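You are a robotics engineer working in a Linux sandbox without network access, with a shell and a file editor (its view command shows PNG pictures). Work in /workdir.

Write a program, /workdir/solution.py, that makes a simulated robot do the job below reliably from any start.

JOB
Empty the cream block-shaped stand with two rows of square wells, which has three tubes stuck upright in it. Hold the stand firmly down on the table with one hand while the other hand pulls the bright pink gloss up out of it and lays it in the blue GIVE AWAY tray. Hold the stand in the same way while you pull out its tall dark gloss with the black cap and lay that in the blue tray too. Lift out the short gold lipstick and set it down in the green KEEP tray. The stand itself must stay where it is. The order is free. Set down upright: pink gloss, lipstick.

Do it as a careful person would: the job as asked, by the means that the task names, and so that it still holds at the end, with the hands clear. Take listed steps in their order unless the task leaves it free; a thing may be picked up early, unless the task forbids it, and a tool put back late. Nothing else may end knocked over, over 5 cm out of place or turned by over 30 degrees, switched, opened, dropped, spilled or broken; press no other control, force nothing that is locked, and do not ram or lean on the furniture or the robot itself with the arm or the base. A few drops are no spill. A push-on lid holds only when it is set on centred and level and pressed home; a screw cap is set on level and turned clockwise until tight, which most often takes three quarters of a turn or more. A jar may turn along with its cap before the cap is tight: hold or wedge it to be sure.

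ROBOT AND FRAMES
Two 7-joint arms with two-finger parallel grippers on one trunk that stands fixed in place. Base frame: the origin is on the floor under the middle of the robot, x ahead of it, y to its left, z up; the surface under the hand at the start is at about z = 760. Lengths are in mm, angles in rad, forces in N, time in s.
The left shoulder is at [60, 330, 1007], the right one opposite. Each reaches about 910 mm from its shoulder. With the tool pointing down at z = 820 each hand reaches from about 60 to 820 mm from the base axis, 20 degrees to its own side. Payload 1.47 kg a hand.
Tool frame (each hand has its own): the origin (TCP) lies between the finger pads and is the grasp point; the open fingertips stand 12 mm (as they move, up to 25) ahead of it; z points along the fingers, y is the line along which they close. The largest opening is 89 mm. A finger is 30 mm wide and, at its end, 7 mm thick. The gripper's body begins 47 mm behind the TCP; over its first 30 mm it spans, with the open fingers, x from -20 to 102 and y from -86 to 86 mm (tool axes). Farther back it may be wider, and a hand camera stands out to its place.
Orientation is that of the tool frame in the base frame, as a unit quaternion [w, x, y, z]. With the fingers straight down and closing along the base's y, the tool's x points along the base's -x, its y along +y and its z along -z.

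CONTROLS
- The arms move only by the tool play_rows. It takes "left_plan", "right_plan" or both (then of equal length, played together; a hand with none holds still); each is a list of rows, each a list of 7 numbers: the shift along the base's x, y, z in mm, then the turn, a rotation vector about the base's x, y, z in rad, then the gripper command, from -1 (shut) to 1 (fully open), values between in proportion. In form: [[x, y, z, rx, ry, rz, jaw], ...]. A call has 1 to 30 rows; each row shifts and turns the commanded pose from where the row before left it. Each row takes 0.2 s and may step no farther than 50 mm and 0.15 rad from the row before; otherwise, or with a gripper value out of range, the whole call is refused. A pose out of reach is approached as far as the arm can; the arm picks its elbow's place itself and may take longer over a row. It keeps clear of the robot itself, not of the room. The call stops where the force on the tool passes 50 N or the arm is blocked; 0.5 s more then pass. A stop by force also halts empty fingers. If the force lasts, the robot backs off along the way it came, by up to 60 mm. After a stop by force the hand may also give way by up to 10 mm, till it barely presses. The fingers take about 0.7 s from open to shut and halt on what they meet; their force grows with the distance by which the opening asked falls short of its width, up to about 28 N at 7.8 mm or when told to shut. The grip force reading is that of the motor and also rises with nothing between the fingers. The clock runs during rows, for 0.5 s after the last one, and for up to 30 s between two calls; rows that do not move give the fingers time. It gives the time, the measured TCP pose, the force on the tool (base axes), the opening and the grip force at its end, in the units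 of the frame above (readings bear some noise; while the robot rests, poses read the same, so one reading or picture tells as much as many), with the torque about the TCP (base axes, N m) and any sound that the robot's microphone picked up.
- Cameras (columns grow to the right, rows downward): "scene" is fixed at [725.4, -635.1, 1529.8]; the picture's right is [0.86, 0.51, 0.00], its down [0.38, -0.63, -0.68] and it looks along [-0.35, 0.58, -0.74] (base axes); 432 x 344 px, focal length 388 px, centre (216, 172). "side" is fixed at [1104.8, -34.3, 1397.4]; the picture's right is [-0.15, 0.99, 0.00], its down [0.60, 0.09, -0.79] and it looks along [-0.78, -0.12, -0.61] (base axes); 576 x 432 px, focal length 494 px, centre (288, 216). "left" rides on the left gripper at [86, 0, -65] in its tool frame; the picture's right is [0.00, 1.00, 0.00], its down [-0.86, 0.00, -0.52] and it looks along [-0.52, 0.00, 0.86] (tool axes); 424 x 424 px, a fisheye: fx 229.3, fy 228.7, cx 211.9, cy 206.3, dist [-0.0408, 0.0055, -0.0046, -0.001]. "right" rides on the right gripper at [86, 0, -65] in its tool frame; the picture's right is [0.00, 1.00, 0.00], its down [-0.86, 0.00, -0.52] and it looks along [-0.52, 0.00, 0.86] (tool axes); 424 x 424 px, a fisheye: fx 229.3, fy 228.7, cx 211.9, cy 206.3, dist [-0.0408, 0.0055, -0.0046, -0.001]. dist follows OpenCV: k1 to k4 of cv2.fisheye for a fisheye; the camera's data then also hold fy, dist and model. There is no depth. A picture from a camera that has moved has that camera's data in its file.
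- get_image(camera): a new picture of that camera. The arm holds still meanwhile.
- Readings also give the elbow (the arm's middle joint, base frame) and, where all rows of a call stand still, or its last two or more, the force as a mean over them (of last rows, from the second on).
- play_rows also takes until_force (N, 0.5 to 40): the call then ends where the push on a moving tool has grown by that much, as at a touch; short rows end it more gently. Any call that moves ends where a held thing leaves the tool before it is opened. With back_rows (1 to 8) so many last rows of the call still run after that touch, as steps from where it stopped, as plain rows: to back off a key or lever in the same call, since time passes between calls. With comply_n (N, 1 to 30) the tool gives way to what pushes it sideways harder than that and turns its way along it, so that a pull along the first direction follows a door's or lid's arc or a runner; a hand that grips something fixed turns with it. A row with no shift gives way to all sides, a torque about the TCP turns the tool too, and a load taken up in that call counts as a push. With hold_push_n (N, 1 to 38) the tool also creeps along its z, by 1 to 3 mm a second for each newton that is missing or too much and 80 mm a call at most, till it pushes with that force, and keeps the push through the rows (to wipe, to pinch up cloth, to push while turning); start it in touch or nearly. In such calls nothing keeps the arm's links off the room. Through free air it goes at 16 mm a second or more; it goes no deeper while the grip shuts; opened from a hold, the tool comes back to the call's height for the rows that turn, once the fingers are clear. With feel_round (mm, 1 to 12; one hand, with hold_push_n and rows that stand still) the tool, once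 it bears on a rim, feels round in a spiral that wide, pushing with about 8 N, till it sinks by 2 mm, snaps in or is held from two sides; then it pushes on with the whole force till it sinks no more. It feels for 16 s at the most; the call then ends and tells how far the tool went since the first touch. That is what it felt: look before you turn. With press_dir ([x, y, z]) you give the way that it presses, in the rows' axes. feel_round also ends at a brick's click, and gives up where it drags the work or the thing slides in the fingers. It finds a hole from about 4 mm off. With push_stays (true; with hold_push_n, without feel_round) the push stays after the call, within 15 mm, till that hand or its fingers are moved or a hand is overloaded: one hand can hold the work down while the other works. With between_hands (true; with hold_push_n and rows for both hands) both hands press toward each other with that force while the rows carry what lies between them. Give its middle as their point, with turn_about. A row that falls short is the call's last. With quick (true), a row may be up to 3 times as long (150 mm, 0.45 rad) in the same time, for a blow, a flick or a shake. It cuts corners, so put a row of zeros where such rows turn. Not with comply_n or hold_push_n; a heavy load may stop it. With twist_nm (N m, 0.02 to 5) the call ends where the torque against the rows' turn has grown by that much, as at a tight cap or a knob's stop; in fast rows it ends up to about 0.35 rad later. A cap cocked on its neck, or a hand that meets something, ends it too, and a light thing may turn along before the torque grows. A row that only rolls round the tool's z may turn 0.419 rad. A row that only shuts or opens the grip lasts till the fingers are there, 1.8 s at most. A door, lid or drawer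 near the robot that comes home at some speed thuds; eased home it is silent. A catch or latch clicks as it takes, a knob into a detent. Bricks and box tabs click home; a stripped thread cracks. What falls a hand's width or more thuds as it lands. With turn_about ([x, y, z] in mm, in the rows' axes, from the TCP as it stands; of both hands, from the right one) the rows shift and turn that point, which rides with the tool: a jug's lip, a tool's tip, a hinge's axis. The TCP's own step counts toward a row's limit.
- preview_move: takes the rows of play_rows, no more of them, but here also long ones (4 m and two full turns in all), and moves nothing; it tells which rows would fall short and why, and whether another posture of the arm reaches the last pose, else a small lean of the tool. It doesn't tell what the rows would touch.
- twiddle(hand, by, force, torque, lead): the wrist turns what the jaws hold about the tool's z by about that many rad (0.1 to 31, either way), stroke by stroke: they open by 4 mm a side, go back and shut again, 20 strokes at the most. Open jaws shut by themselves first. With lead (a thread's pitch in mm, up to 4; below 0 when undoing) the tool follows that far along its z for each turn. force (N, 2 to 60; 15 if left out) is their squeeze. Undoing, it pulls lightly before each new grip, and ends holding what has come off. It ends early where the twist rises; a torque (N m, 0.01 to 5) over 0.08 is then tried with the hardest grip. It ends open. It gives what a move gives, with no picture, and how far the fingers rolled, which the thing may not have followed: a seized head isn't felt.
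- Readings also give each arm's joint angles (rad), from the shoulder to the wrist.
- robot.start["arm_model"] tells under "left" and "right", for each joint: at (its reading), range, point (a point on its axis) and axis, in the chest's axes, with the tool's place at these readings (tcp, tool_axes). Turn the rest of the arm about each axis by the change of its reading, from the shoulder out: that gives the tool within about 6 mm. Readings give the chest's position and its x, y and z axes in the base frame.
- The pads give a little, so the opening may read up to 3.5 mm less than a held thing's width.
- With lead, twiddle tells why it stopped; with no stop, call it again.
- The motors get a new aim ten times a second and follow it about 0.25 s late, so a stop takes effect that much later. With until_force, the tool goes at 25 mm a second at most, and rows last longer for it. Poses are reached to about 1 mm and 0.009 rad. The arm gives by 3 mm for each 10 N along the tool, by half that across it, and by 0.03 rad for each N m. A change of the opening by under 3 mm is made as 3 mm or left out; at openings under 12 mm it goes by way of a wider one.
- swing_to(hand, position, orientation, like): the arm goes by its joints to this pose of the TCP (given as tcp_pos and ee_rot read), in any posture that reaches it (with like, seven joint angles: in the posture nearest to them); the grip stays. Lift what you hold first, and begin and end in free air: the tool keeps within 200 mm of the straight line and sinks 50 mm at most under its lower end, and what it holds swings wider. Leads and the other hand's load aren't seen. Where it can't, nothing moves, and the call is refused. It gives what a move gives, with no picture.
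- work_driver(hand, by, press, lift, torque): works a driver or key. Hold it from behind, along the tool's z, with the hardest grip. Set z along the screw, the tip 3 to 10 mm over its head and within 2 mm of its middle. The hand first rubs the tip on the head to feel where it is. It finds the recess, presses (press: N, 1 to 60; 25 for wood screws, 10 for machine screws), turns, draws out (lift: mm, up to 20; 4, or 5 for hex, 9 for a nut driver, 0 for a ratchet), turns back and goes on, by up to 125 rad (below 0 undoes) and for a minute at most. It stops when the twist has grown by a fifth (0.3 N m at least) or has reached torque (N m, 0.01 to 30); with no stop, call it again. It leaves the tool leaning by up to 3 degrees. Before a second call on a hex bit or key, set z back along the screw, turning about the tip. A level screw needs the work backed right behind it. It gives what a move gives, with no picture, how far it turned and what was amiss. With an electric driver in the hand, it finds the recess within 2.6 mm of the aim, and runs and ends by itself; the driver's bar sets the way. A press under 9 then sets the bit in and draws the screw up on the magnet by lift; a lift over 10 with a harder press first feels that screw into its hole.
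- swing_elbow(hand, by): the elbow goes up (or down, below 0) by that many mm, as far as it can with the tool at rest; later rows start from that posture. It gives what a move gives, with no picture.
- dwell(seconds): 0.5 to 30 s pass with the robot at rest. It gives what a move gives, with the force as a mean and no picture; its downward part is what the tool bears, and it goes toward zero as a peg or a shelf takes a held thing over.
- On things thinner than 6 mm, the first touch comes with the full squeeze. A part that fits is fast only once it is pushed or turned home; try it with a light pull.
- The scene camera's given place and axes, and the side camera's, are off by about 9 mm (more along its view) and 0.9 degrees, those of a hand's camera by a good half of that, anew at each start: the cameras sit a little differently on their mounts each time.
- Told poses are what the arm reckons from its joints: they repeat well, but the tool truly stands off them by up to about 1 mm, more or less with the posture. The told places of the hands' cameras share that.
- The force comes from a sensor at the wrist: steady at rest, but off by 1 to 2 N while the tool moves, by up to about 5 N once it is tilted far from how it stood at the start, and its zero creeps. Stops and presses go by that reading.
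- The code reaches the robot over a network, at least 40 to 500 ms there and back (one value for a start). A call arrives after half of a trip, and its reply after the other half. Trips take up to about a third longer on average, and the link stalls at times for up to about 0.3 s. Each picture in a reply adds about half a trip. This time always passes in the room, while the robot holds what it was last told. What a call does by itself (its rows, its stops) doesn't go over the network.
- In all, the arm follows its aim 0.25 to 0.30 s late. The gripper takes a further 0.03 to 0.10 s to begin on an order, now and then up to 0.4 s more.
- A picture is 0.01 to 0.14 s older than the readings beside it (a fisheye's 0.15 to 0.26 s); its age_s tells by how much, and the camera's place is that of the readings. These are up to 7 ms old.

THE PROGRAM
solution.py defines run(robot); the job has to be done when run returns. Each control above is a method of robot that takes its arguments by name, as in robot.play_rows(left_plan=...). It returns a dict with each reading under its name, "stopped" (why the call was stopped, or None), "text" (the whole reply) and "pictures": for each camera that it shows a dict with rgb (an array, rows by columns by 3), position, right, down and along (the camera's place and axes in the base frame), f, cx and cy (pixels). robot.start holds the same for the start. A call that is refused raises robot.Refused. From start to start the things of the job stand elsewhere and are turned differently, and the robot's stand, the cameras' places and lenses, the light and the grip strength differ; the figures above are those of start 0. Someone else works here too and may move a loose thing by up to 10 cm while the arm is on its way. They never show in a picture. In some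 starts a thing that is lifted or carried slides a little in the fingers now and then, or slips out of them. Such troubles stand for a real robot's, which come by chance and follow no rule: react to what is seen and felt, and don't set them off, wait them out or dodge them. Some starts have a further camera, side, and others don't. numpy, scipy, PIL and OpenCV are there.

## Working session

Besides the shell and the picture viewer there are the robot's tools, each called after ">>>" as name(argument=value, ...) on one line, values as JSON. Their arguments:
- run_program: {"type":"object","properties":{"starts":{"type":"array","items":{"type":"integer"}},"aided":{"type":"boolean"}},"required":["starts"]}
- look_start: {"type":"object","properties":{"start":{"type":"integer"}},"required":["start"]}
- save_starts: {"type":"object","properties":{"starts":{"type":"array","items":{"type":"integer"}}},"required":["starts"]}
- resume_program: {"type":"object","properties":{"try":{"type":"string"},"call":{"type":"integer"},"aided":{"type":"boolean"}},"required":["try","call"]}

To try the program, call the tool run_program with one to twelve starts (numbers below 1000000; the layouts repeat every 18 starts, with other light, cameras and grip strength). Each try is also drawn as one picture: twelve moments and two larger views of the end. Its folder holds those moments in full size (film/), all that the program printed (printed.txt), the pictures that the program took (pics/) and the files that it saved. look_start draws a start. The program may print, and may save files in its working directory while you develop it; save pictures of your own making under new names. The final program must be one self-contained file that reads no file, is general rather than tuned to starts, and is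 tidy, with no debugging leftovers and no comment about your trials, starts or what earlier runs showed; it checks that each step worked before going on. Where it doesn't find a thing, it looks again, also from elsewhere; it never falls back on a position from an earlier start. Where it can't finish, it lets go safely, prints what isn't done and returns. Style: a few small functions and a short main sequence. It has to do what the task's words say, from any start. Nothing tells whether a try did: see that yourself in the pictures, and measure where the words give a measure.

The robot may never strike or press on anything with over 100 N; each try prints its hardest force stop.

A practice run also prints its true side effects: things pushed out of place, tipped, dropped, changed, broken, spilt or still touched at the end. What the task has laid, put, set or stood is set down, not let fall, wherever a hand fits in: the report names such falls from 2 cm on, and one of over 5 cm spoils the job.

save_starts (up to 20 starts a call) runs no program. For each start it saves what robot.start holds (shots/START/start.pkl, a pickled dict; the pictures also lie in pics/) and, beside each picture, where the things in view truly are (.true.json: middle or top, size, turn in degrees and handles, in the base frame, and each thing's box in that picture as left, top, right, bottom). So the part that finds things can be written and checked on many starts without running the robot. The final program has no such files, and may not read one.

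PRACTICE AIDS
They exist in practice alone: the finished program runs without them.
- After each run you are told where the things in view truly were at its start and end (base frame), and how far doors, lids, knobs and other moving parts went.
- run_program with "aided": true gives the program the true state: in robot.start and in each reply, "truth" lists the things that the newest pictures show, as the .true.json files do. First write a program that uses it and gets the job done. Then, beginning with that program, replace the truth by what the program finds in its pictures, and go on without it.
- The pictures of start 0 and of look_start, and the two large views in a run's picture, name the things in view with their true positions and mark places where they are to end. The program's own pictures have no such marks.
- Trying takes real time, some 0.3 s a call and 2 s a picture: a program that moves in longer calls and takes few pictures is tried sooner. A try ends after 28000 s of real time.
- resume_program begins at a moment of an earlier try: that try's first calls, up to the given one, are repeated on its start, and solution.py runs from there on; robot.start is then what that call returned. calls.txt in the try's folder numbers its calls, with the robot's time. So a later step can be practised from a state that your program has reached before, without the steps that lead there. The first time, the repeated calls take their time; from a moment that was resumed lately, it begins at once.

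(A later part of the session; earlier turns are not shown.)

```bash
cd /workdir; ls; cat build.sh; wc -l src/*; ls runs | tail -20
```

```text
__pycache__
build.sh
dev
mont.py
pics
runs
shots
solution.py
src
start0
t2.py
tools_truth.py
v
#!/bin/bash
cd /workdir
cat src/p0_head.py src/p1_geom.py src/p2_vision.py src/p3_arm.py src/p4_plan.py src/p5_task.py > dev/full.py
if [ "$1" = final ]; then grep -v '^ *note(' dev/full.py > solution.py; else cat dev/full.py dev/logger.py "$@" > solution.py; fi
python3 -m py_compile solution.py && wc -l solution.py
   72 src/p0_head.py
  143 src/p1_geom.py
  246 src/p2_vision.py
  163 src/p3_arm.py
  151 src/p4_plan.py
  304 src/p5_task.py
 1079 total
012_start1
012_start10
012_start2
012_start3
012_start6
012_start8
012_start9
013_start19
013_start21
013_start26
013_start28
014_start10
014_start12
014_start3
015_start34
015_start35
015_start36
015_start37
015_start38
015_start39
```

```bash
cd /workdir; cat src/p0* src/p1* src/p2*
```

```text
"""Empty the lipstick stand into the two trays.

The lipstick is lifted out with one hand and stood in the green tray. For each gloss one hand
presses the stand down on the table while the other pulls the gloss out and sets it down in the
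blue tray. Lengths are in mm, angles in rad, forces in N, all in the base frame unless noted.
"""
from collections import namedtuple
from contextlib import suppress
from dataclasses import dataclass, field
from functools import partial
from itertools import product

import cv2
import numpy as np
from scipy.ndimage import gaussian_filter1d
from scipy.optimize import least_squares
from scipy.spatial.distance import cdist
from scipy.spatial.transform import Rotation

TABLE = 760.0                       # heights: table top,
FLOOR = 764.0                       # floor of a well or a tray,
TRAY_TOP = 788.0                    # rim of a tray,
STAND_TOP = 796.0                   # rim of the stand,
CARRY = 880.0                       # foot of a carried tube,
TRAVEL = 990.0                      # TCP when an arm swings
LIFT = CARRY - FLOOR
STAND_HALF = (85.5, 29.5)
TRAY_HALF = (85.0, 57.5)
PITCH = 28.0                        # of the stand's wells
FULL_OPENING = 89.0
TUBE_OPENING = 36.0                 # of the fingers as they go round a tube
STEEP = 1.1                         # slope from which a tube stands rather than lies
HOLD_FORCE = 20.0
ATTEMPTS = 8
UP = np.array([0.0, 0.0, 1.0])
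TOOL_DOWN = np.diag([-1.0, 1.0, -1.0])

Pose = namedtuple("Pose", "p R q")                  # TCP, tool axes, joint angles
Block = namedtuple("Block", "place half round top")  # upright prism; place is (x, y, yaw)
Part = namedtuple("Part", "colour radius end seam")  # of a tube, with heights over its foot


class Setback(Exception):
    """A step did not work out, so the robot has to look again and plan anew."""


@dataclass
class Tube:
    name: str
    length: float
    radius: float
    cap: Part
    body: Part
    tray: str
    needs_hold: bool
    least_score: float              # with which it counts as seen
    foot: np.ndarray = None         # None while its place is unknown
    axis: np.ndarray = None         # from the foot to the cap
    tries: int = 0
    misses: list = field(default_factory=list)      # where the fingers shut on nothing
    state: str = "lost"             # "in stand", "astray", "in hand", "done" or "lost"

    def middle(self):
        return self.foot + self.length / 2 * self.axis


def make_tubes():
    return [Tube("gold lipstick", 76, 9.5, Part("gold", 9.5, 76, 30), Part("gold", 9.5, 0, 30), "green", False, 0.3),
            Tube("dark gloss", 96, 7.5, Part("black", 7.5, 96, 60), Part("rosy", 5.5, 3, 50), "blue", True, 0.6),
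            Tube("pink gloss", 90, 8.0, Part("pink", 8, 90, 55), Part("rosy", 6, 3, 45), "blue", True, 0.42)]


# ---------------------------------------------------------------- geometry

def turn(vector):
    """Rotation matrices of rotation vectors, in a batch of any shape."""
    vector = np.asarray(vector, float)
    return Rotation.from_rotvec(vector.reshape(-1, 3)).as_matrix().reshape(vector.shape + (3,))


def turn_between(start, end):
    return Rotation.from_matrix(end @ np.swapaxes(start, -1, -2)).as_rotvec()


def unit(vectors):
    return vectors / (np.linalg.norm(vectors, axis=-1, keepdims=True) + 1e-9)


def heading(angle):
    return np.stack([np.cos(angle), np.sin(angle), np.zeros_like(angle)], -1)


def tool_axes(azimuth, lean, roll=0.0):
    """A tool whose wrist leans toward the azimuth. Roll 0 has the camera on the upper side."""
    azimuth, lean, roll = np.broadcast_arrays(azimuth, lean, roll)
    return (turn(lean[..., None] * heading(azimuth + np.pi / 2))
            @ turn((azimuth + roll)[..., None] * UP) @ TOOL_DOWN)


def to_base(place, uv, z):
    """Points given along and across a thing that lies at place, at height z."""
    uv = np.asarray(uv, float)
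    return ([place[0], place[1], z] + uv[..., :1] * heading(place[2])
            + uv[..., 1:] * heading(place[2] + np.pi / 2))


def to_local(place, points):
    return ((points - [place[0], place[1], 0]) @ turn(place[2] * UP))[..., :2]


def within(place, half, points):
    return np.all(abs(to_local(place, points)) < half, -1)


def hand_balls(opening):
    """Balls (x, y, z, radius) that fill the gripper, its camera and the wrist, in the tool frame."""
    y = opening / 2
    half = [(x, y + 3.5, z, 4) for x in (-11.5, -4, 4, 11.5) for z in (21.5, 14)]
    half += [(x, y + 6.5, z, 8) for x in (-9, 0, 9) for z in (6, -5, -16)]
    half += [(0, y + 12, -28, 13), (0, y + 26, -38, 12), (0, y + 39, -48, 12)]
    half += [(x, side, -59, 15) for x in (-12, 12) for side in (12, 28, 43)]
    half += [(0, 30, -80, 31), (0, 20, -105, 37), (0, 12, -132, 41)]
    middle = [(94, 0, -78, 28), (60, 0, -110, 14), (-45, 0, -95, 22), (-45, 0, -110, 22),
              (0, 0, -170, 50), (0, 0, -215, 46), (0, 0, -260, 50)]
    return np.vstack([half, np.multiply(half, [1, -1, 1, 1]), middle])


def posed(balls, p, R):
    """Balls of the tool frame at a batch of tool poses."""
    centres = p[..., None, :] + balls[:, :3] @ np.swapaxes(R, -1, -2)
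    return np.concatenate([centres, np.broadcast_to(balls[:, 3:], centres.shape[:-1] + (1,))], -1)


def raised(balls, heights):
    """The room that balls sweep on a vertical move."""
    return np.concatenate([balls + [0, 0, h, 0] for h in heights], -2)


def gap_to_blocks(balls, blocks):
    gap = balls[..., 2] - TABLE
    for block in blocks:
        outside = np.maximum(abs(to_local(block.place, balls[..., :3])) - block.half, 0)
        beside = np.maximum(np.hypot(outside[..., 0], outside[..., 1]) - block.round, 0)
        gap = np.minimum(gap, np.hypot(beside, np.maximum(balls[..., 2] - block.top, 0)))
    return (gap - balls[..., 3]).min(-1)


def gap_to_balls(balls, others):
    gap = (cdist(balls[..., :3].reshape(-1, 3), others[:, :3]) - others[:, 3]).min(1)
    return (gap.reshape(balls.shape[:-1]) - balls[..., 3]).min(-1)


def shortfall(value, need, want):
    """The cost of a margin: none from want on, 1 at need, infinite below it."""
    return np.where(value < need, np.inf, np.clip((want - value) / (want - need), 0, None) ** 2)


class Chain:
    """Kinematics of one arm, for batches of postures."""

    def __init__(self, start, side):
        model = start["arm_model"][side]
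        chest, axes = np.array(start["chest position"]), np.array(start["chest axes"])
        self.zero = np.array(model["at"])
        self.low, self.high = np.array(model["range"]).T
        self.points = chest + np.array(model["point"]) @ axes
        self.axes = np.array(model["axis"]) @ axes
        self.tcp = chest + np.array(model["tcp"]) @ axes
        self.tool = (np.array(model["tool_axes"]) @ axes).T

    def forward(self, q):
        """The TCP, the tool axes, and a point and the direction of each joint axis."""
        turns = turn((q - self.zero)[..., None] * self.axes)
        R, shift, points, axes = np.tile(np.eye(3), (len(q), 1, 1)), 0.0, [], []
        for i in range(7):
            points.append(R @ self.points[i] + shift)
            axes.append(R @ self.axes[i])
            R = R @ turns[:, i]
            shift = points[-1] - R @ self.points[i]
        return R @ self.tcp + shift, R @ self.tool, np.stack(points, 1), np.stack(axes, 1)

    def solve(self, p, R, near=None):
        """Postures for tool poses, elbow up or close to given ones, and the cost of each."""
        rest = np.tile([0, 0.2, 0, 1.8, 0, 1.2, 0], (len(p), 1))
        rest[:, 0] = np.arctan2(*(p - self.points[0]).T[1::-1]) * np.sign(self.axes[0, 2])
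        q = rest.copy() if near is None else near.copy()
        for left in range(36 if near is None else 5, 0, -1):
            tcp, tool, points, axes = self.forward(q)
            error = np.hstack([(p - tcp) / 300, turn_between(tool, R)])[..., None]
            JT = np.concatenate([np.cross(axes, tcp[:, None] - points) / 300, axes], 2)
            J = JT.transpose(0, 2, 1)
            drift = ((rest - q) * [0, 0, 0.3, 0, 0.1, 0, 0] * (left > 6))[..., None]
            step = (drift + JT @ np.linalg.solve(J @ JT + 1e-3 * np.eye(6), error - J @ drift))[..., 0]
            q += step / np.maximum(1, abs(step).max(1, keepdims=True) / 0.4)
            if near is None:
                q[:, 6] = (q[:, 6] + np.pi) % (2 * np.pi) - np.pi
        margin = np.minimum(q - self.low, self.high - q).min(1)
        agility = np.sqrt(np.linalg.eigvalsh(J @ JT)[:, 0].clip(0))
        cost = shortfall(margin, 0.15, 0.5) + shortfall(agility, 0.06, 0.25)
        return q, np.where(abs(error).max((1, 2)) < 0.004, cost, np.inf)

    def link_balls(self, q):
        """Balls that fill the upper arm, the forearm and the wrist joints."""
        _, _, points, axes = self.forward(q)
        back = axes[:, 4] * np.sign(np.sum(axes[:, 4] * (points[:, 3] - points[:, 4]), 1))[:, None]
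        balls = [(points[:, 0] + (points[:, 2] - points[:, 0]) * k, 70) for k in (0, 0.3, 0.6, 0.9)]
        balls += [(points[:, 3], 85), (points[:, 4], 68)]
        balls += [(points[:, 4] + back * k, 62) for k in (60, 120, 180, 240, 300)]
        return np.stack([np.c_[centre, np.full(len(q), r)] for centre, r in balls], 1)

    def balls(self, q, tool_balls):
        p, R, _, _ = self.forward(q)
        return np.concatenate([posed(tool_balls, p, R), self.link_balls(q)], 1)


# ---------------------------------------------------------------- vision

View = namedtuple("View", "picture position axes rgb")      # axes: right, down and along
MAP_STEP = 2.0                                              # mm per pixel of a map of the table


def make_view(picture, mount, white):
    """A picture with the camera's mounting error (turn, shift) and colour cast taken out."""
    axes = np.array([picture["right"], picture["down"], picture["along"]])
    return View(picture, picture["position"] + mount[3:] @ axes, turn(mount[:3]) @ axes,
                ((picture["rgb"] + 8.0) / white).astype(np.float32))


def sample(view, image, points):
    """What an image of the view's size shows at points of the room; zero outside it."""
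    lens = view.picture
    x, y, z = np.moveaxis((points - view.position) @ view.axes.T, -1, 0)
    if "dist" in lens:
        angle = np.arctan2(np.hypot(x, y), z)
        scale = angle * np.polyval([*lens["dist"][::-1], 1], angle ** 2) / (np.hypot(x, y) + 1e-9)
    else:
        scale = 1 / np.maximum(z, 1e-3)
    columns, rows = (np.float32(c + f * scale * d).reshape(-1, z.shape[-1]) for c, f, d in (
        (lens["cx"], lens["f"], x), (lens["cy"], lens.get("fy", lens["f"]), y)))
    return cv2.remap(image, columns, rows, cv2.INTER_LINEAR).reshape(z.shape + image.shape[2:])


def ramp(value, low, high):
    return np.clip((value - low) / (high - low), 0, 1)


def likeness(view, colour):
    """How much each pixel looks like a colour, from 0 to 1."""
    r, g, b = np.moveaxis(np.log(view.rgb), -1, 0)
    if colour == "pink":
        return ramp(r - g, 0.4, 0.8) * ramp(b - g, 0.15, 0.4)
    if colour == "rosy":
        return ramp(r - g, 0.1, 0.3) * ramp(b - g, 0.03, 0.16)
    if colour == "gold":
        glare = ramp(view.picture["rgb"][..., 1], 235.0, 250.0)
        return np.maximum(ramp(g - b, 0.15, 0.35) * ramp(r - g, 0.45, 0.3), glare, dtype=np.float32)
    if colour == "cream":
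        return ramp(r - b, 0.55, 0.4)
    if colour == "black":
        return ramp(r, -0.2, -0.7) * ramp(r - g, 0.3, 0.15)
    tint = ramp(b - r, 0.1, 0.2) if colour == "blue" else ramp(g - (r + b) / 2, 0.02, 0.06)
    return tint * ramp(g, -1.0, -0.7)


def lightness(view):
    """Cream stands out most from the red-brown table in green and blue."""
    return np.log(view.rgb[..., 1] + view.rgb[..., 2] + 0.2)


def map_points(around, z):
    """A level grid round a place, or over the whole work area."""
    x0, x1, y0, y1 = (230, 950, -560, 560) if around is None else (
        np.repeat(around[:2], 2) + [-230, 230, -230, 230])
    x, y = np.meshgrid(np.arange(x0, x1, MAP_STEP), np.arange(y0, y1, MAP_STEP))
    return np.dstack([x, y, np.full_like(x, z)])


def stencil(yaw):
    """Coordinates along and across a turned thing, for the pixels of a filter kernel."""
    steps = MAP_STEP * np.arange(-58, 59)
    grid = np.dstack([*np.meshgrid(steps, steps), np.zeros((117, 117))])
    return np.moveaxis(to_local((0, 0, yaw), grid), -1, 0)


def mean_under(image, kernel):
    return cv2.filter2D(image, -1, np.float32(kernel / kernel.sum()), borderType=cv2.BORDER_CONSTANT)


def best_place(points, score_at):
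    """The highest score over the map and all yaws, and its place (x, y, yaw)."""
    best = (-np.inf, None)
    for yaw in np.radians(range(0, 180, 3)):
        _, score, _, (column, row) = cv2.minMaxLoc(score_at(yaw))
        if score > best[0]:
            best = (score, np.array([*points[row, column, :2], yaw]))
    return best


def find_stand(view, around=None):
    """Search for the grid of thin light lines that the stand's walls make."""
    points = map_points(around, STAND_TOP)
    light, cream = (sample(view, image, points) for image in (lightness(view), likeness(view, "cream")))

    def lines(normal):
        shift = 6 / MAP_STEP * heading(normal)[:2]
        beside = [cv2.warpAffine(light, np.c_[np.eye(2), s], light.shape[::-1]) for s in (shift, -shift)]
        return np.tanh((light - np.maximum(*beside)) / 0.15).clip(-0.2)

    def score_at(yaw):
        u, v = stencil(yaw)
        inside = (abs(u) < STAND_HALF[0] + 1) & (abs(v) < STAND_HALF[1] + 1)
        du, dv = (abs((w + PITCH / 2) % PITCH - PITCH / 2) for w in (u, v))
        return (mean_under(lines(yaw), inside * (dv > 5) * ramp(du, 1.5, 0.5))
                + mean_under(lines(yaw + np.pi / 2), inside * (du > 5) * ramp(dv, 1.5, 0.5))
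                + mean_under(cream, inside) - 1) / 2

    return best_place(points, score_at)


def find_tray(view, colour, around=None):
    """Search for a tray-sized patch of the colour."""
    points = map_points(around, (TABLE + TRAY_TOP) / 2)
    tinted = sample(view, likeness(view, colour), points)

    def score_at(yaw):
        u, v = stencil(yaw)
        out = np.maximum(abs(u) - TRAY_HALF[0], abs(v) - TRAY_HALF[1])
        return (0.5 * mean_under(tinted, out < 0) + 0.5 * mean_under(tinted, (out < 0) & (out > -16))
                - mean_under(tinted, (out > 0) & (out < 16)))

    return best_place(points, score_at)


def wall_marks(view, stand):
    """Points on the rims of the stand's walls: their rays, each wall's normal and offset, colours."""
    walls = [((u, v), (1, 0)) for u in range(-3, 4) for v in (-0.5, 0.5)]
    walls += [((u + 0.5, v), (0, 1)) for u in range(-3, 3) for v in (-1, 0, 1)]
    middle, normal = np.array(walls).transpose(1, 0, 2) * [[[PITCH]], [[1]]]
    across, along = np.arange(-14, 14.01, 0.25), np.linspace(-7, 7, 7)
    uv = (middle[:, None, None] + across[:, None, None] * normal[:, None, None]
          + along[:, None] * normal[:, None, None, ::-1])
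    profile = sample(view, lightness(view), to_base(stand, uv, STAND_TOP)).mean(2)
    peak = 24 + gaussian_filter1d(profile, 5, order=2)[:, 24:-24].argmin(1)
    level = [profile[np.arange(len(walls)), peak + k] for k in (0, -20, 20)]
    seen = level[0] - np.maximum(level[1], level[2]) > 0.08
    points = to_base(stand, middle + across[peak, None] * normal, STAND_TOP)[seen]
    return (points - view.position) @ view.axes.T, normal[seen], np.sum(middle * normal, 1)[seen], points


def fit_stand(pictures, guesses, mount, white, calibrate=False):
    """Fit the stand's place to one hand's pictures, and the camera's mounting error as well if asked.

    Also gives, for the worst picture, the share of the 32 wall pieces that agree with the fit.
    """
    freedom = np.repeat([0.005, 4], 3) * calibrate

    def misses(x):
        result = []
        for picture, (rays, normal, offset, _) in zip(pictures, marks):
            axes = np.array([picture["right"], picture["down"], picture["along"]])
            error = mount + freedom * x[3:]
            position, rays = picture["position"] + error[3:] @ axes, rays @ turn(error[:3]) @ axes
            points = position + rays * (STAND_TOP - position[2]) / rays[:, 2:]
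            result.append(np.sum(to_local(x[:3], points) * normal, 1) - offset)
        return result

    x = np.r_[guesses[0], np.zeros(6)]
    for _ in range(3):
        views = [make_view(picture, mount + freedom * x[3:], white) for picture in pictures]
        marks = [wall_marks(view, guess) for view, guess in zip(views, guesses)]
        x = least_squares(lambda x: np.r_[np.arcsinh(np.concatenate(misses(x)) / 0.5), x[3:]], x,
                          x_scale="jac").x
        guesses = [x[:3]] * len(pictures)
    return x[:3], mount + freedom * x[3:], min(np.sum(abs(m) < 1.5) for m in misses(x)) / 32


def part_score(view, part, feet, axes):
    """How well the view shows the part's colour within a sharp outline, for a batch of tube poses."""
    side = unit(np.cross(axes, view.position - feet - part.end * axes))
    frame = np.stack(np.broadcast_arrays(axes, side, np.cross(axes, side)), -2)
    outward = np.sign(part.end - part.seam)
    sides = product(np.linspace(part.end - 3 * outward, part.seam + 4 * outward, 5), (0, np.pi))
    height, angle = np.array([*sides, *product([part.end], outward * np.linspace(0, np.pi, 8))]).T
    inner, outer = (feet[:, None] + np.c_[height + (height == part.end) * outward * out / 2,
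                                          (part.radius + out) * heading(angle)[:, :2]] @ frame for out in (-2, 2))
    colours = np.log(view.rgb)
    contrast = np.linalg.norm(sample(view, colours, inner) - sample(view, colours, outer), axis=-1)
    return np.mean(sample(view, likeness(view, part.colour), inner) * ramp(contrast, 0.05, 0.4), 1)


def tube_score(views, tube, feet, axes):
    """How well the views show the tube. Its body counts only where it lies, for else the cap hides it."""
    cap, body = (np.mean([part_score(view, part, feet, axes) for view in views], 0)
                 for part in (tube.cap, tube.body))
    missed = [np.linalg.norm(feet + tube.length / 2 * axes - miss, axis=1) < 6 for miss in tube.misses]
    return np.where(axes[:, 2] > np.sin(STEEP), cap, np.sqrt(cap * body)) * 0.8 ** sum(missed)


def seen_standing(view, tube):
    """Whether a tube stands upright about where it is thought to."""
    feet = tube.foot + list(product(range(-7, 8), range(-7, 8), [0]))
    note("check", tube.name, part_score(view, tube.cap, feet, UP).max())
    return part_score(view, tube.cap, feet, UP).max() > tube.least_score


def search_wells(views, scene, tube):
    """The score, foot and axis of the best pose for a tube that stands or leans in one of the wells."""
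    tilts = [np.zeros(3), *(tilt * heading(azimuth) for tilt, azimuth in product(
        np.radians([5, 10, 15, 19, 23]), np.radians(range(0, 360, 15))))]
    wells, axes = map(np.array, zip(*product(scene.wells(), turn(tilts) @ UP)))
    feet = wells + (STAND_TOP - FLOOR) / 2 * (UP - axes)
    scores = tube_score(views, tube, feet, axes) * np.where(axes[:, 2] < 1, 0.88, 1)
    return scores.max(), feet[scores.argmax()], axes[scores.argmax()]


def resting(scene, tube, guesses):
    """Feet and axes of a tube at rest, for guesses of its middle's x and y, its heading and its slope.

    It stands if it is steep, leans if it crosses the wall of a tray or the stand, and else lies flat.
    """
    middle, toward, slope = guesses[:, :3] * [1, 1, 0], heading(guesses[:, 2]), guesses[:, 3]
    points = middle + np.multiply.outer([0, -1, 1], (tube.length / 2 * np.cos(slope) + 5)[:, None] * toward)
    over = np.array([within(scene.stand, STAND_HALF, points),
                     *(within(place, TRAY_HALF, points) for place in scene.trays.values())])
    leaning = (over[:, 1] != over[:, 2]).any(0) & (abs(slope) > 0.15) & (abs(slope) < STEEP)
    slope = np.select([leaning, (slope > STEEP) & ~over[0, 0]], [slope, np.pi / 2], 0)
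    axes = np.cos(slope)[:, None] * toward + np.outer(np.sin(slope), UP)
    level = np.select([over[0, 0] & ~leaning, over[1:, 0].any(0)], [STAND_TOP, FLOOR], TABLE)
    middle[:, 2] = level + tube.radius * np.cos(slope) + tube.length / 2 * abs(axes[:, 2])
    return middle - tube.length / 2 * axes, axes


def roughness(views, foot, axis):
    """How much a lying lipstick's shade changes along the piece where it should have its seam."""
    height, across = np.meshgrid(np.arange(24, 38, 2), np.arange(-6, 7))
    strips = [sample(view, lightness(view), foot + height[..., None] * axis
                     + across[..., None] * unit(np.cross(axis, view.position - foot))) for view in views]
    return abs(np.diff(strips)).mean()


def search_around(views, scene, tube, place, reach):
    """The score, foot and axis of the best pose for a tube that stands, leans or lies near a place."""
    rng = np.random.default_rng(0)
    guesses = rng.uniform([*(place[:2] - reach), 0, -0.9], [*(place[:2] + reach), 2 * np.pi, 1.2], (600_000, 4))
    guesses[::3, 3] = 0
    feet, axes = resting(scene, tube, guesses)
    hints = 0
    for view in views:
        like = likeness(view, tube.cap.colour)
        blobs = np.sqrt((cv2.GaussianBlur(like, (0, 0), 2) - cv2.GaussianBlur(like, (0, 0), 12)).clip(0))
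        for height in (tube.cap.seam + 6, tube.cap.end - 6):
            hints += sample(view, blobs, (feet + height * axes).reshape(1000, -1, 3)).ravel()
    guesses = guesses[np.argsort(-hints)[:20_000]]
    for spread in (3, 3, 2, 2, 1.5, 1, 0.5):
        scores = tube_score(views, tube, *resting(scene, tube, guesses))
        best = guesses[np.argsort(-scores)[:200]]
        guesses = np.vstack([best, np.repeat(best, 14, 0) + rng.normal(0, spread, (2800, 4)) / [1, 1, 30, 30]])
    (foot,), (axis,) = resting(scene, tube, best[:1])
    if axis[2] < 1 and tube.cap.colour == tube.body.colour:
        foot, axis = max((foot, axis), (foot + tube.length * axis, -axis), key=lambda pose: roughness(views, *pose))
    return scores.max(), foot, axis
```

```bash
cd /workdir; cat src/p3* src/p4*
```

```text
# ---------------------------------------------------------------- arms

class Arm:
    """One arm with its gripper and camera. Both arms share the newest readings."""

    def __init__(self, robot, side, readings):
        self.robot, self.side, self.readings = robot, side, readings
        self.chain = Chain(robot.start, side)
        self.outward = 1 if side == "left" else -1
        self.other = None
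        self.opening = FULL_OPENING
        self.pressing = None                # direction of a press on the stand
        self.tube, self.load = None, None   # what it carries
        self.mount, self.white, self.calibrated = np.zeros(6), np.full(3, 200.0), False
        self.swerve = 0.0                   # turns its viewpoints round their target
        p, R = np.array([[330.0, 430 * self.outward, 1080]]), tool_axes(np.pi, 0.0)[None]
        self.home = Pose(p[0], R[0], self.chain.solve(p, R)[0][0])

    def read(self, name):
        return np.array(self.readings[f"{self.side}_{name}"])

    @property
    def pose(self):
        return Pose(self.read("tcp_pos"), Rotation.from_quat(np.roll(self.read("ee_rot"), -1)).as_matrix(),
                    self.read("joint angles"))

    def balls(self, pose=None, opening=None):
        hand = hand_balls(self.opening if opening is None else opening)
        return self.chain.balls((pose or self.pose).q[None], hand)[0]

    def check_grip(self):
        """It is a setback if the tube that the hand should hold is not between its fingers."""
        tube = self.tube
        if tube and abs(self.read("gripper_width") - 2 * tube.radius) > 3.5:
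            self.tube, tube.state, tube.foot = None, "lost", self.pose.p + self.pose.R @ self.load[0, :3]
            raise Setback(f"the {tube.name} is not between the fingers")

    def call(self, control, **arguments):
        """Use one of the robot's controls, and tell why it was stopped, if it was."""
        self.readings.update(control(**arguments))
        self.check_grip()
        self.other.check_grip()
        return self.readings["stopped"]

    def play(self, rows, **options):
        """Play rows of shifts and turns, and let the arm settle."""
        rows = [[*map(float, row), 2 * self.opening / FULL_OPENING - 1] for row in [*rows, *np.zeros((2, 6))]]
        for first in range(0, len(rows), 30):
            if self.call(self.robot.play_rows, **{f"{self.side}_plan": rows[first:first + 30]}, **options):
                break
        return self.readings["stopped"]

    def line(self, p, R=None, step=40):
        now = self.pose
        shift, spin = p - now.p, np.zeros(3) if R is None else turn_between(now.R, R)
        count = int(max(np.linalg.norm(shift) / step, np.linalg.norm(spin) / 0.12)) + 1
        return [np.r_[shift, spin] / count] * count

    def move(self, p, R=None, step=40, **options):
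        """Go straight to a pose; it is a setback to be stopped or to fall short."""
        stopped = self.play(self.line(p, R, step), **options)
        if stopped or np.linalg.norm(self.pose.p - p) > 6:
            raise Setback(f"the {self.side} hand did not get where it should ({stopped or 'out of reach'})")

    def feel_to(self, p):
        """Go gently to a place. After a touch close to it the hand only backs off a little."""
        touched = self.play(self.line(p, step=5), until_force=5)
        if np.linalg.norm(self.pose.p - p) > 5:
            raise Setback(f"the {self.side} hand met something on its way")
        if touched:
            self.move(self.pose.p + 1.5 * UP)

    def touch_down(self, lowest, force):
        """Sink slowly until something bears the tool, and tell whether anything did."""
        return bool(self.play(self.line(np.r_[self.pose.p[:2], lowest], step=1.5), until_force=force))

    def grip(self, opening):
        if opening != self.opening:
            self.opening = opening
            self.play([np.zeros(6)])

    def press(self):
        """Press down and keep pressing. The arm yields away from its shoulder, so it aims a little inward."""
        inward = (self.chain.points[0] - self.pose.p) * [1, 1, 0]
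        self.pressing = 0.35 * inward / np.linalg.norm(inward) - UP
        self.play(np.zeros((4, 6)), hold_push_n=HOLD_FORCE, press_dir=self.pressing.tolist(), push_stays=True)

    def rise(self):
        """Back out of a press the way it came, and go straight up to where the arm may swing."""
        if self.pressing is not None:
            self.play([np.r_[-7 * self.pressing, 0, 0, 0]] * 4)
            self.pressing = None
        if self.pose.p[2] < TRAVEL - 5:
            self.play(self.line(np.r_[self.pose.p[:2], TRAVEL], step=25))

    def at_least(self, pose, height):
        p = np.r_[pose.p[:2], max(pose.p[2], height)]
        return Pose(p, pose.R, self.chain.solve(p[None], pose.R[None], pose.q[None])[0][0])

    def find_way(self, start, goal, others):
        """Poses to swing through, up to the goal or to over it if it is low; none if no way is clear."""
        end = self.at_least(goal, TRAVEL)
        q = (start.q + end.q) / 2
        p, R, _, _ = self.chain.forward(q[None])
        for stops in ([end], [self.at_least(Pose(p[0], R[0], q), TRAVEL + 60), end], [self.home, end]):
            q = np.array([pose.q for pose in [start, *stops]])
            balls = self.chain.balls(np.linspace(q[:-1], q[1:], 15).reshape(-1, 7), hand_balls(self.opening))
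            margins = np.c_[gap_to_balls(balls, others) - 5, (balls @ [0, 0, 1, -1]).min(1) - CARRY - 30]
            if np.all(margins > np.minimum(margins[0] - 2, 0)):
                return stops
        return []

    def travel(self, goal):
        """Go to a pose from anywhere."""
        self.rise()
        stops = self.find_way(self.pose, goal, self.other.balls())
        if not stops or any(self.call(
                self.robot.swing_to, hand=self.side, position=stop.p.tolist(), like=stop.q.tolist(),
                orientation=np.roll(Rotation.from_matrix(stop.R).as_quat(), 1).tolist()) for stop in stops):
            raise Setback(f"the {self.side} arm found no clear way")
        if goal.p[2] < TRAVEL:
            self.move(goal.p, goal.R)

    def park(self):
        if np.linalg.norm(self.pose.p - self.home.p) > 5:
            self.travel(self.home)

    def look(self):
        self.call(self.robot.dwell, seconds=0.5)
        picture = self.robot.get_image(camera=self.side)["pictures"][self.side]
        return make_view(picture, self.mount, self.white)

    def look_at(self, target, viewpoints, least_lean=0.0):
        """Take a picture for each viewpoint in reach: a roll, and where the target is in the tool frame."""
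        self.other.park()
        azimuth = np.arctan2(*(self.chain.points[0] - target)[1::-1]) + self.swerve
        leans, views = np.arange(least_lean, 1.1, 0.15), []
        for roll, in_tool in viewpoints:
            R = tool_axes(azimuth, leans, roll)
            p = target - R @ np.array(in_tool, float)
            p[:, 2] = np.maximum(p[:, 2], CARRY + 70)
            for _, pose in reachable(self, p, R, leans ** 2, 40)[:1]:
                self.travel(pose)
                views.append(self.look())
        return views


def make_arms(robot):
    readings = dict(robot.start)
    right, left = Arm(robot, "right", readings), Arm(robot, "left", readings)
    right.other, left.other = left, right
    return right, left


def park_both(arms):
    """Park the arms. One that holds the stand goes last, unless it is in the other's way."""
    first, second = sorted(arms, key=lambda arm: (arm.pressing is not None, arm.outward * arm.pose.p[1]))
    with suppress(Setback):
        first.park()
    second.park()
    first.park()


# ---------------------------------------------------------------- planning

Plan = namedtuple("Plan", "cost tube arm grasp route hold")
NO_PLAN = Plan(np.inf, *[None] * 5)


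def load_of(tube, grasp):
    """Balls that fill a held tube, from its foot to its top, in the tool frame."""
    centres = tube.foot + np.outer(np.linspace(0, tube.length, 10), tube.axis)
    return np.c_[(centres - grasp.p) @ grasp.R, np.full(10, tube.radius + 1)]


def way_out(R):
    """The steepest direction in which fingers with these tool axes slide off a tube."""
    return unit(UP - R[..., 2, 1:2] * R[..., 1])


def reachable(arm, p, R, cost, rise):
    """Those tool poses that the arm reaches on a vertical way, as (cost, pose), best first."""
    keep = np.isfinite(cost)
    if not keep.any():
        return []
    p, R, cost = p[keep], R[keep], cost[keep]
    q, strain = arm.chain.solve(p, R)
    cost = cost + np.maximum(strain, arm.chain.solve(p + rise * UP, R, q)[1])
    cost += shortfall((arm.chain.link_balls(q) @ [0, 0, 1, -1]).min(1) - TABLE, 60, 130)
    return [(cost[i], Pose(p[i], R[i], q[i])) for i in np.argsort(cost) if np.isfinite(cost[i])]


def grasp_options(arm, tube, blocks):
    """Ways to take a tube. The fingers close across it, and the tool leans from its axis about that line."""
    standing = tube.axis[2] > np.sin(STEEP)
    leans = [0, 15, -15, 30, -30, 45, 60, 72] if standing else [-45, 45, 55, 65, 75, 85]
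    heights = (58, tube.length - 16) if standing else np.linspace(40, tube.length - 8, 4)
    azimuth, lean, height = np.array(list(product(np.radians(range(0, 360, 15)), np.radians(leans), heights))).T
    slope = np.arctan2(tube.axis[1], tube.axis[0])
    R = tool_axes(slope, np.arccos(tube.axis[2])) @ TOOL_DOWN @ tool_axes(azimuth, lean)
    level = abs(R[:, 2, 1]) < (0.45 if standing else 0.3)
    R, lean, height = R[level], lean[level], height[level]
    centre = tube.foot + np.outer(height, tube.axis)
    p = centre - 10 * R[:, :, 2]
    if not standing:
        tips = posed(hand_balls(2 * tube.radius), p, R) @ [0, 0, 1, -1]
        p += way_out(R) * np.maximum(centre[:, 2] - tube.radius + 2.5 - tips.min(1), 0)[:, None]
    gap = np.minimum.reduce([gap_to_blocks(posed(hand_balls(opening), p + back * way_out(R), R), blocks)
                             for opening, back in ((2 * tube.radius, 0), (TUBE_OPENING, 0), (TUBE_OPENING, 25))])
    cost = shortfall(gap, 3, 8) + 0.4 * lean ** 2 if standing else shortfall(gap, -1, 1) + abs(abs(lean) - 1.25)
    cost += 0.01 * abs(height - 58) + 0.3 * tube.tries * np.random.default_rng(tube.tries).random(len(p))
    return reachable(arm, p, R, cost, LIFT)


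def hold_options(arm, stand, blocks):
    """Ways to press the shut fingertips on a crossing of the stand's inner walls."""
    azimuth, lean, roll, along = np.array(list(product(
        np.radians(range(0, 360, 20)), np.radians([20, 35, 50, 62]), np.radians([0, 180, 90, -90]),
        PITCH * np.arange(-2, 3)))).T
    R = tool_axes(azimuth, lean, roll)
    tip = np.c_[np.round(-15 * np.cos(roll)), np.round(-7 * np.sin(roll)), np.full(len(R), 25)]
    p = to_base(stand, np.c_[along, 0 * along], STAND_TOP) - (R @ tip[..., None])[..., 0]
    balls = posed(hand_balls(0), p, R)
    upper = balls[:, hand_balls(0)[:, 2] < -20]
    gap = np.minimum(gap_to_blocks(balls, blocks) - 5,
                     gap_to_blocks(upper, [Block(stand, STAND_HALF, 0, STAND_TOP)]))
    cost = (shortfall(gap, 2, 12) + 0.3 * lean ** 2 + 0.25 * np.sin(roll) ** 2
            + 0.05 * (along / PITCH) ** 2)
    return reachable(arm, p, R, cost, 100)


def standing_poses(load, goals, R):
    """Tool poses that stand the load on a goal: positions, axes, and turns about the vertical from axes R."""
    upright = Rotation.align_vectors([UP], [R @ (load[-1, :3] - load[0, :3])])[0].as_matrix() @ R
    goal, yaw = map(np.array, zip(*product(goals, np.radians(range(-150, 181, 30)))))
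    R = turn(np.outer(yaw, UP)) @ upright
    return goal - R @ load[0, :3], R, yaw


def set_down_options(arm, load, goals, blocks):
    p, R, _ = standing_poses(load, goals, TOOL_DOWN)
    return reachable(arm, p, R, shortfall(gap_to_blocks(posed(hand_balls(TUBE_OPENING), p, R), blocks), 6, 14), LIFT)


def plan_route(arm, grasp, load, goals, blocks, others):
    """The best low route from a grasp to standing the load on a goal: aside, over the goal, down."""
    asides = np.array([np.zeros(3), *(120 * heading(np.radians(range(0, 360, 45))))])
    down, R, yaw = (np.repeat(values, len(asides), 0) for values in standing_poses(load, goals, grasp.R))
    aside = np.resize(asides, down.shape)
    start, level = np.tile(grasp.p, (len(R), 1)), np.tile(grasp.R, (len(R), 1, 1))
    stops = [(start, level), (start + LIFT * UP, level), (start + LIFT * UP + aside, level),
             (down + LIFT * UP, R), (down, R)]
    hand = hand_balls(TUBE_OPENING)
    alive, q = np.arange(len(R)), np.tile(grasp.q, (len(R), 1))
    worst, postures = np.zeros(len(R)), []
    for (p0, R0), (p1, R1), count in zip(stops, stops[1:], (3, 3, 9, 3)):
        for share in np.linspace(0, 1, count + 1)[1:]:
            p = (p0 + share * (p1 - p0))[alive]
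            Rs = (turn(share * turn_between(R0, R1)) @ R0)[alive]
            q[alive], strain = arm.chain.solve(p, Rs, q[alive])
            balls = arm.chain.balls(q[alive], np.vstack([load, hand]))
            cost = (strain + shortfall(gap_to_balls(balls, others), 8, 30)
                    + shortfall(gap_to_blocks(balls[:, len(load):], blocks), 6, 14))
            worst[alive] = np.maximum(worst[alive], cost)
            alive = alive[np.isfinite(cost)]
            if not len(alive):
                return np.inf, None
        postures.append(q.copy())
    total = worst + 0.05 * yaw ** 2 + 0.1 * aside.any(1)
    best = total.argmin()
    return total[best], [Pose(p[best], R[best], q[best]) for (p, R), q in zip(stops[2:], postures[1:])]


def pairings(arm, grasps, holds):
    """Grasps with a hold of the other hand that leaves them room, as (cost, grasp, hold), best first."""
    costs = np.array([cost for cost, _ in holds])
    holding = arm.other.chain.balls(np.array([hold.q for _, hold in holds]), hand_balls(0))
    pairs = []
    for cost, grasp in grasps:
        pulling = raised(arm.balls(grasp, TUBE_OPENING), (0, 55, 110))
        total = cost + costs + shortfall(gap_to_balls(holding, pulling), 8, 30)
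        pairs += [(total[i], grasp, holds[i][1]) for i in np.argsort(total)[:2] if np.isfinite(total[i])]
    return sorted(pairs, key=lambda pair: pair[0])


def plan_move(scene, tube, arm, low_route):
    """How one arm takes a tube to its tray, while the other holds the stand or stays parked.

    Without a low route the arm swings to the tray, once the other one has made way.
    """
    other, blocks, goals = arm.other, scene.blocks(but=tube), scene.spots(tube)
    grasps = grasp_options(arm, tube, blocks)[:80]
    if tube.needs_hold and tube.state == "in stand":
        holds = hold_options(other, scene.stand, scene.blocks(stand=False))[:400]
        pairs = pairings(arm, grasps, holds) if holds else []
    else:
        pairs = [(cost, grasp, None) for cost, grasp in grasps]
    best = NO_PLAN
    for cost, grasp, hold in pairs[:60]:
        if cost + 0.2 >= best.cost:
            break
        holding, load = other.balls(hold or other.home, 0), load_of(tube, grasp)
        if not (arm.find_way(arm.home, grasp, holding + [0, 0, 0, 10])
                and other.find_way(other.home, hold or other.home, arm.balls(arm.home))):
            continue
        if low_route:
            extra, route = plan_route(arm, grasp, load, goals, blocks, holding)
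        else:
            extra, route = min([cost for cost, _ in set_down_options(arm, load, goals, blocks)], default=np.inf), None
        if cost + extra < best.cost:
            best = Plan(cost + extra, tube, arm, grasp, route, hold)
    return best
```

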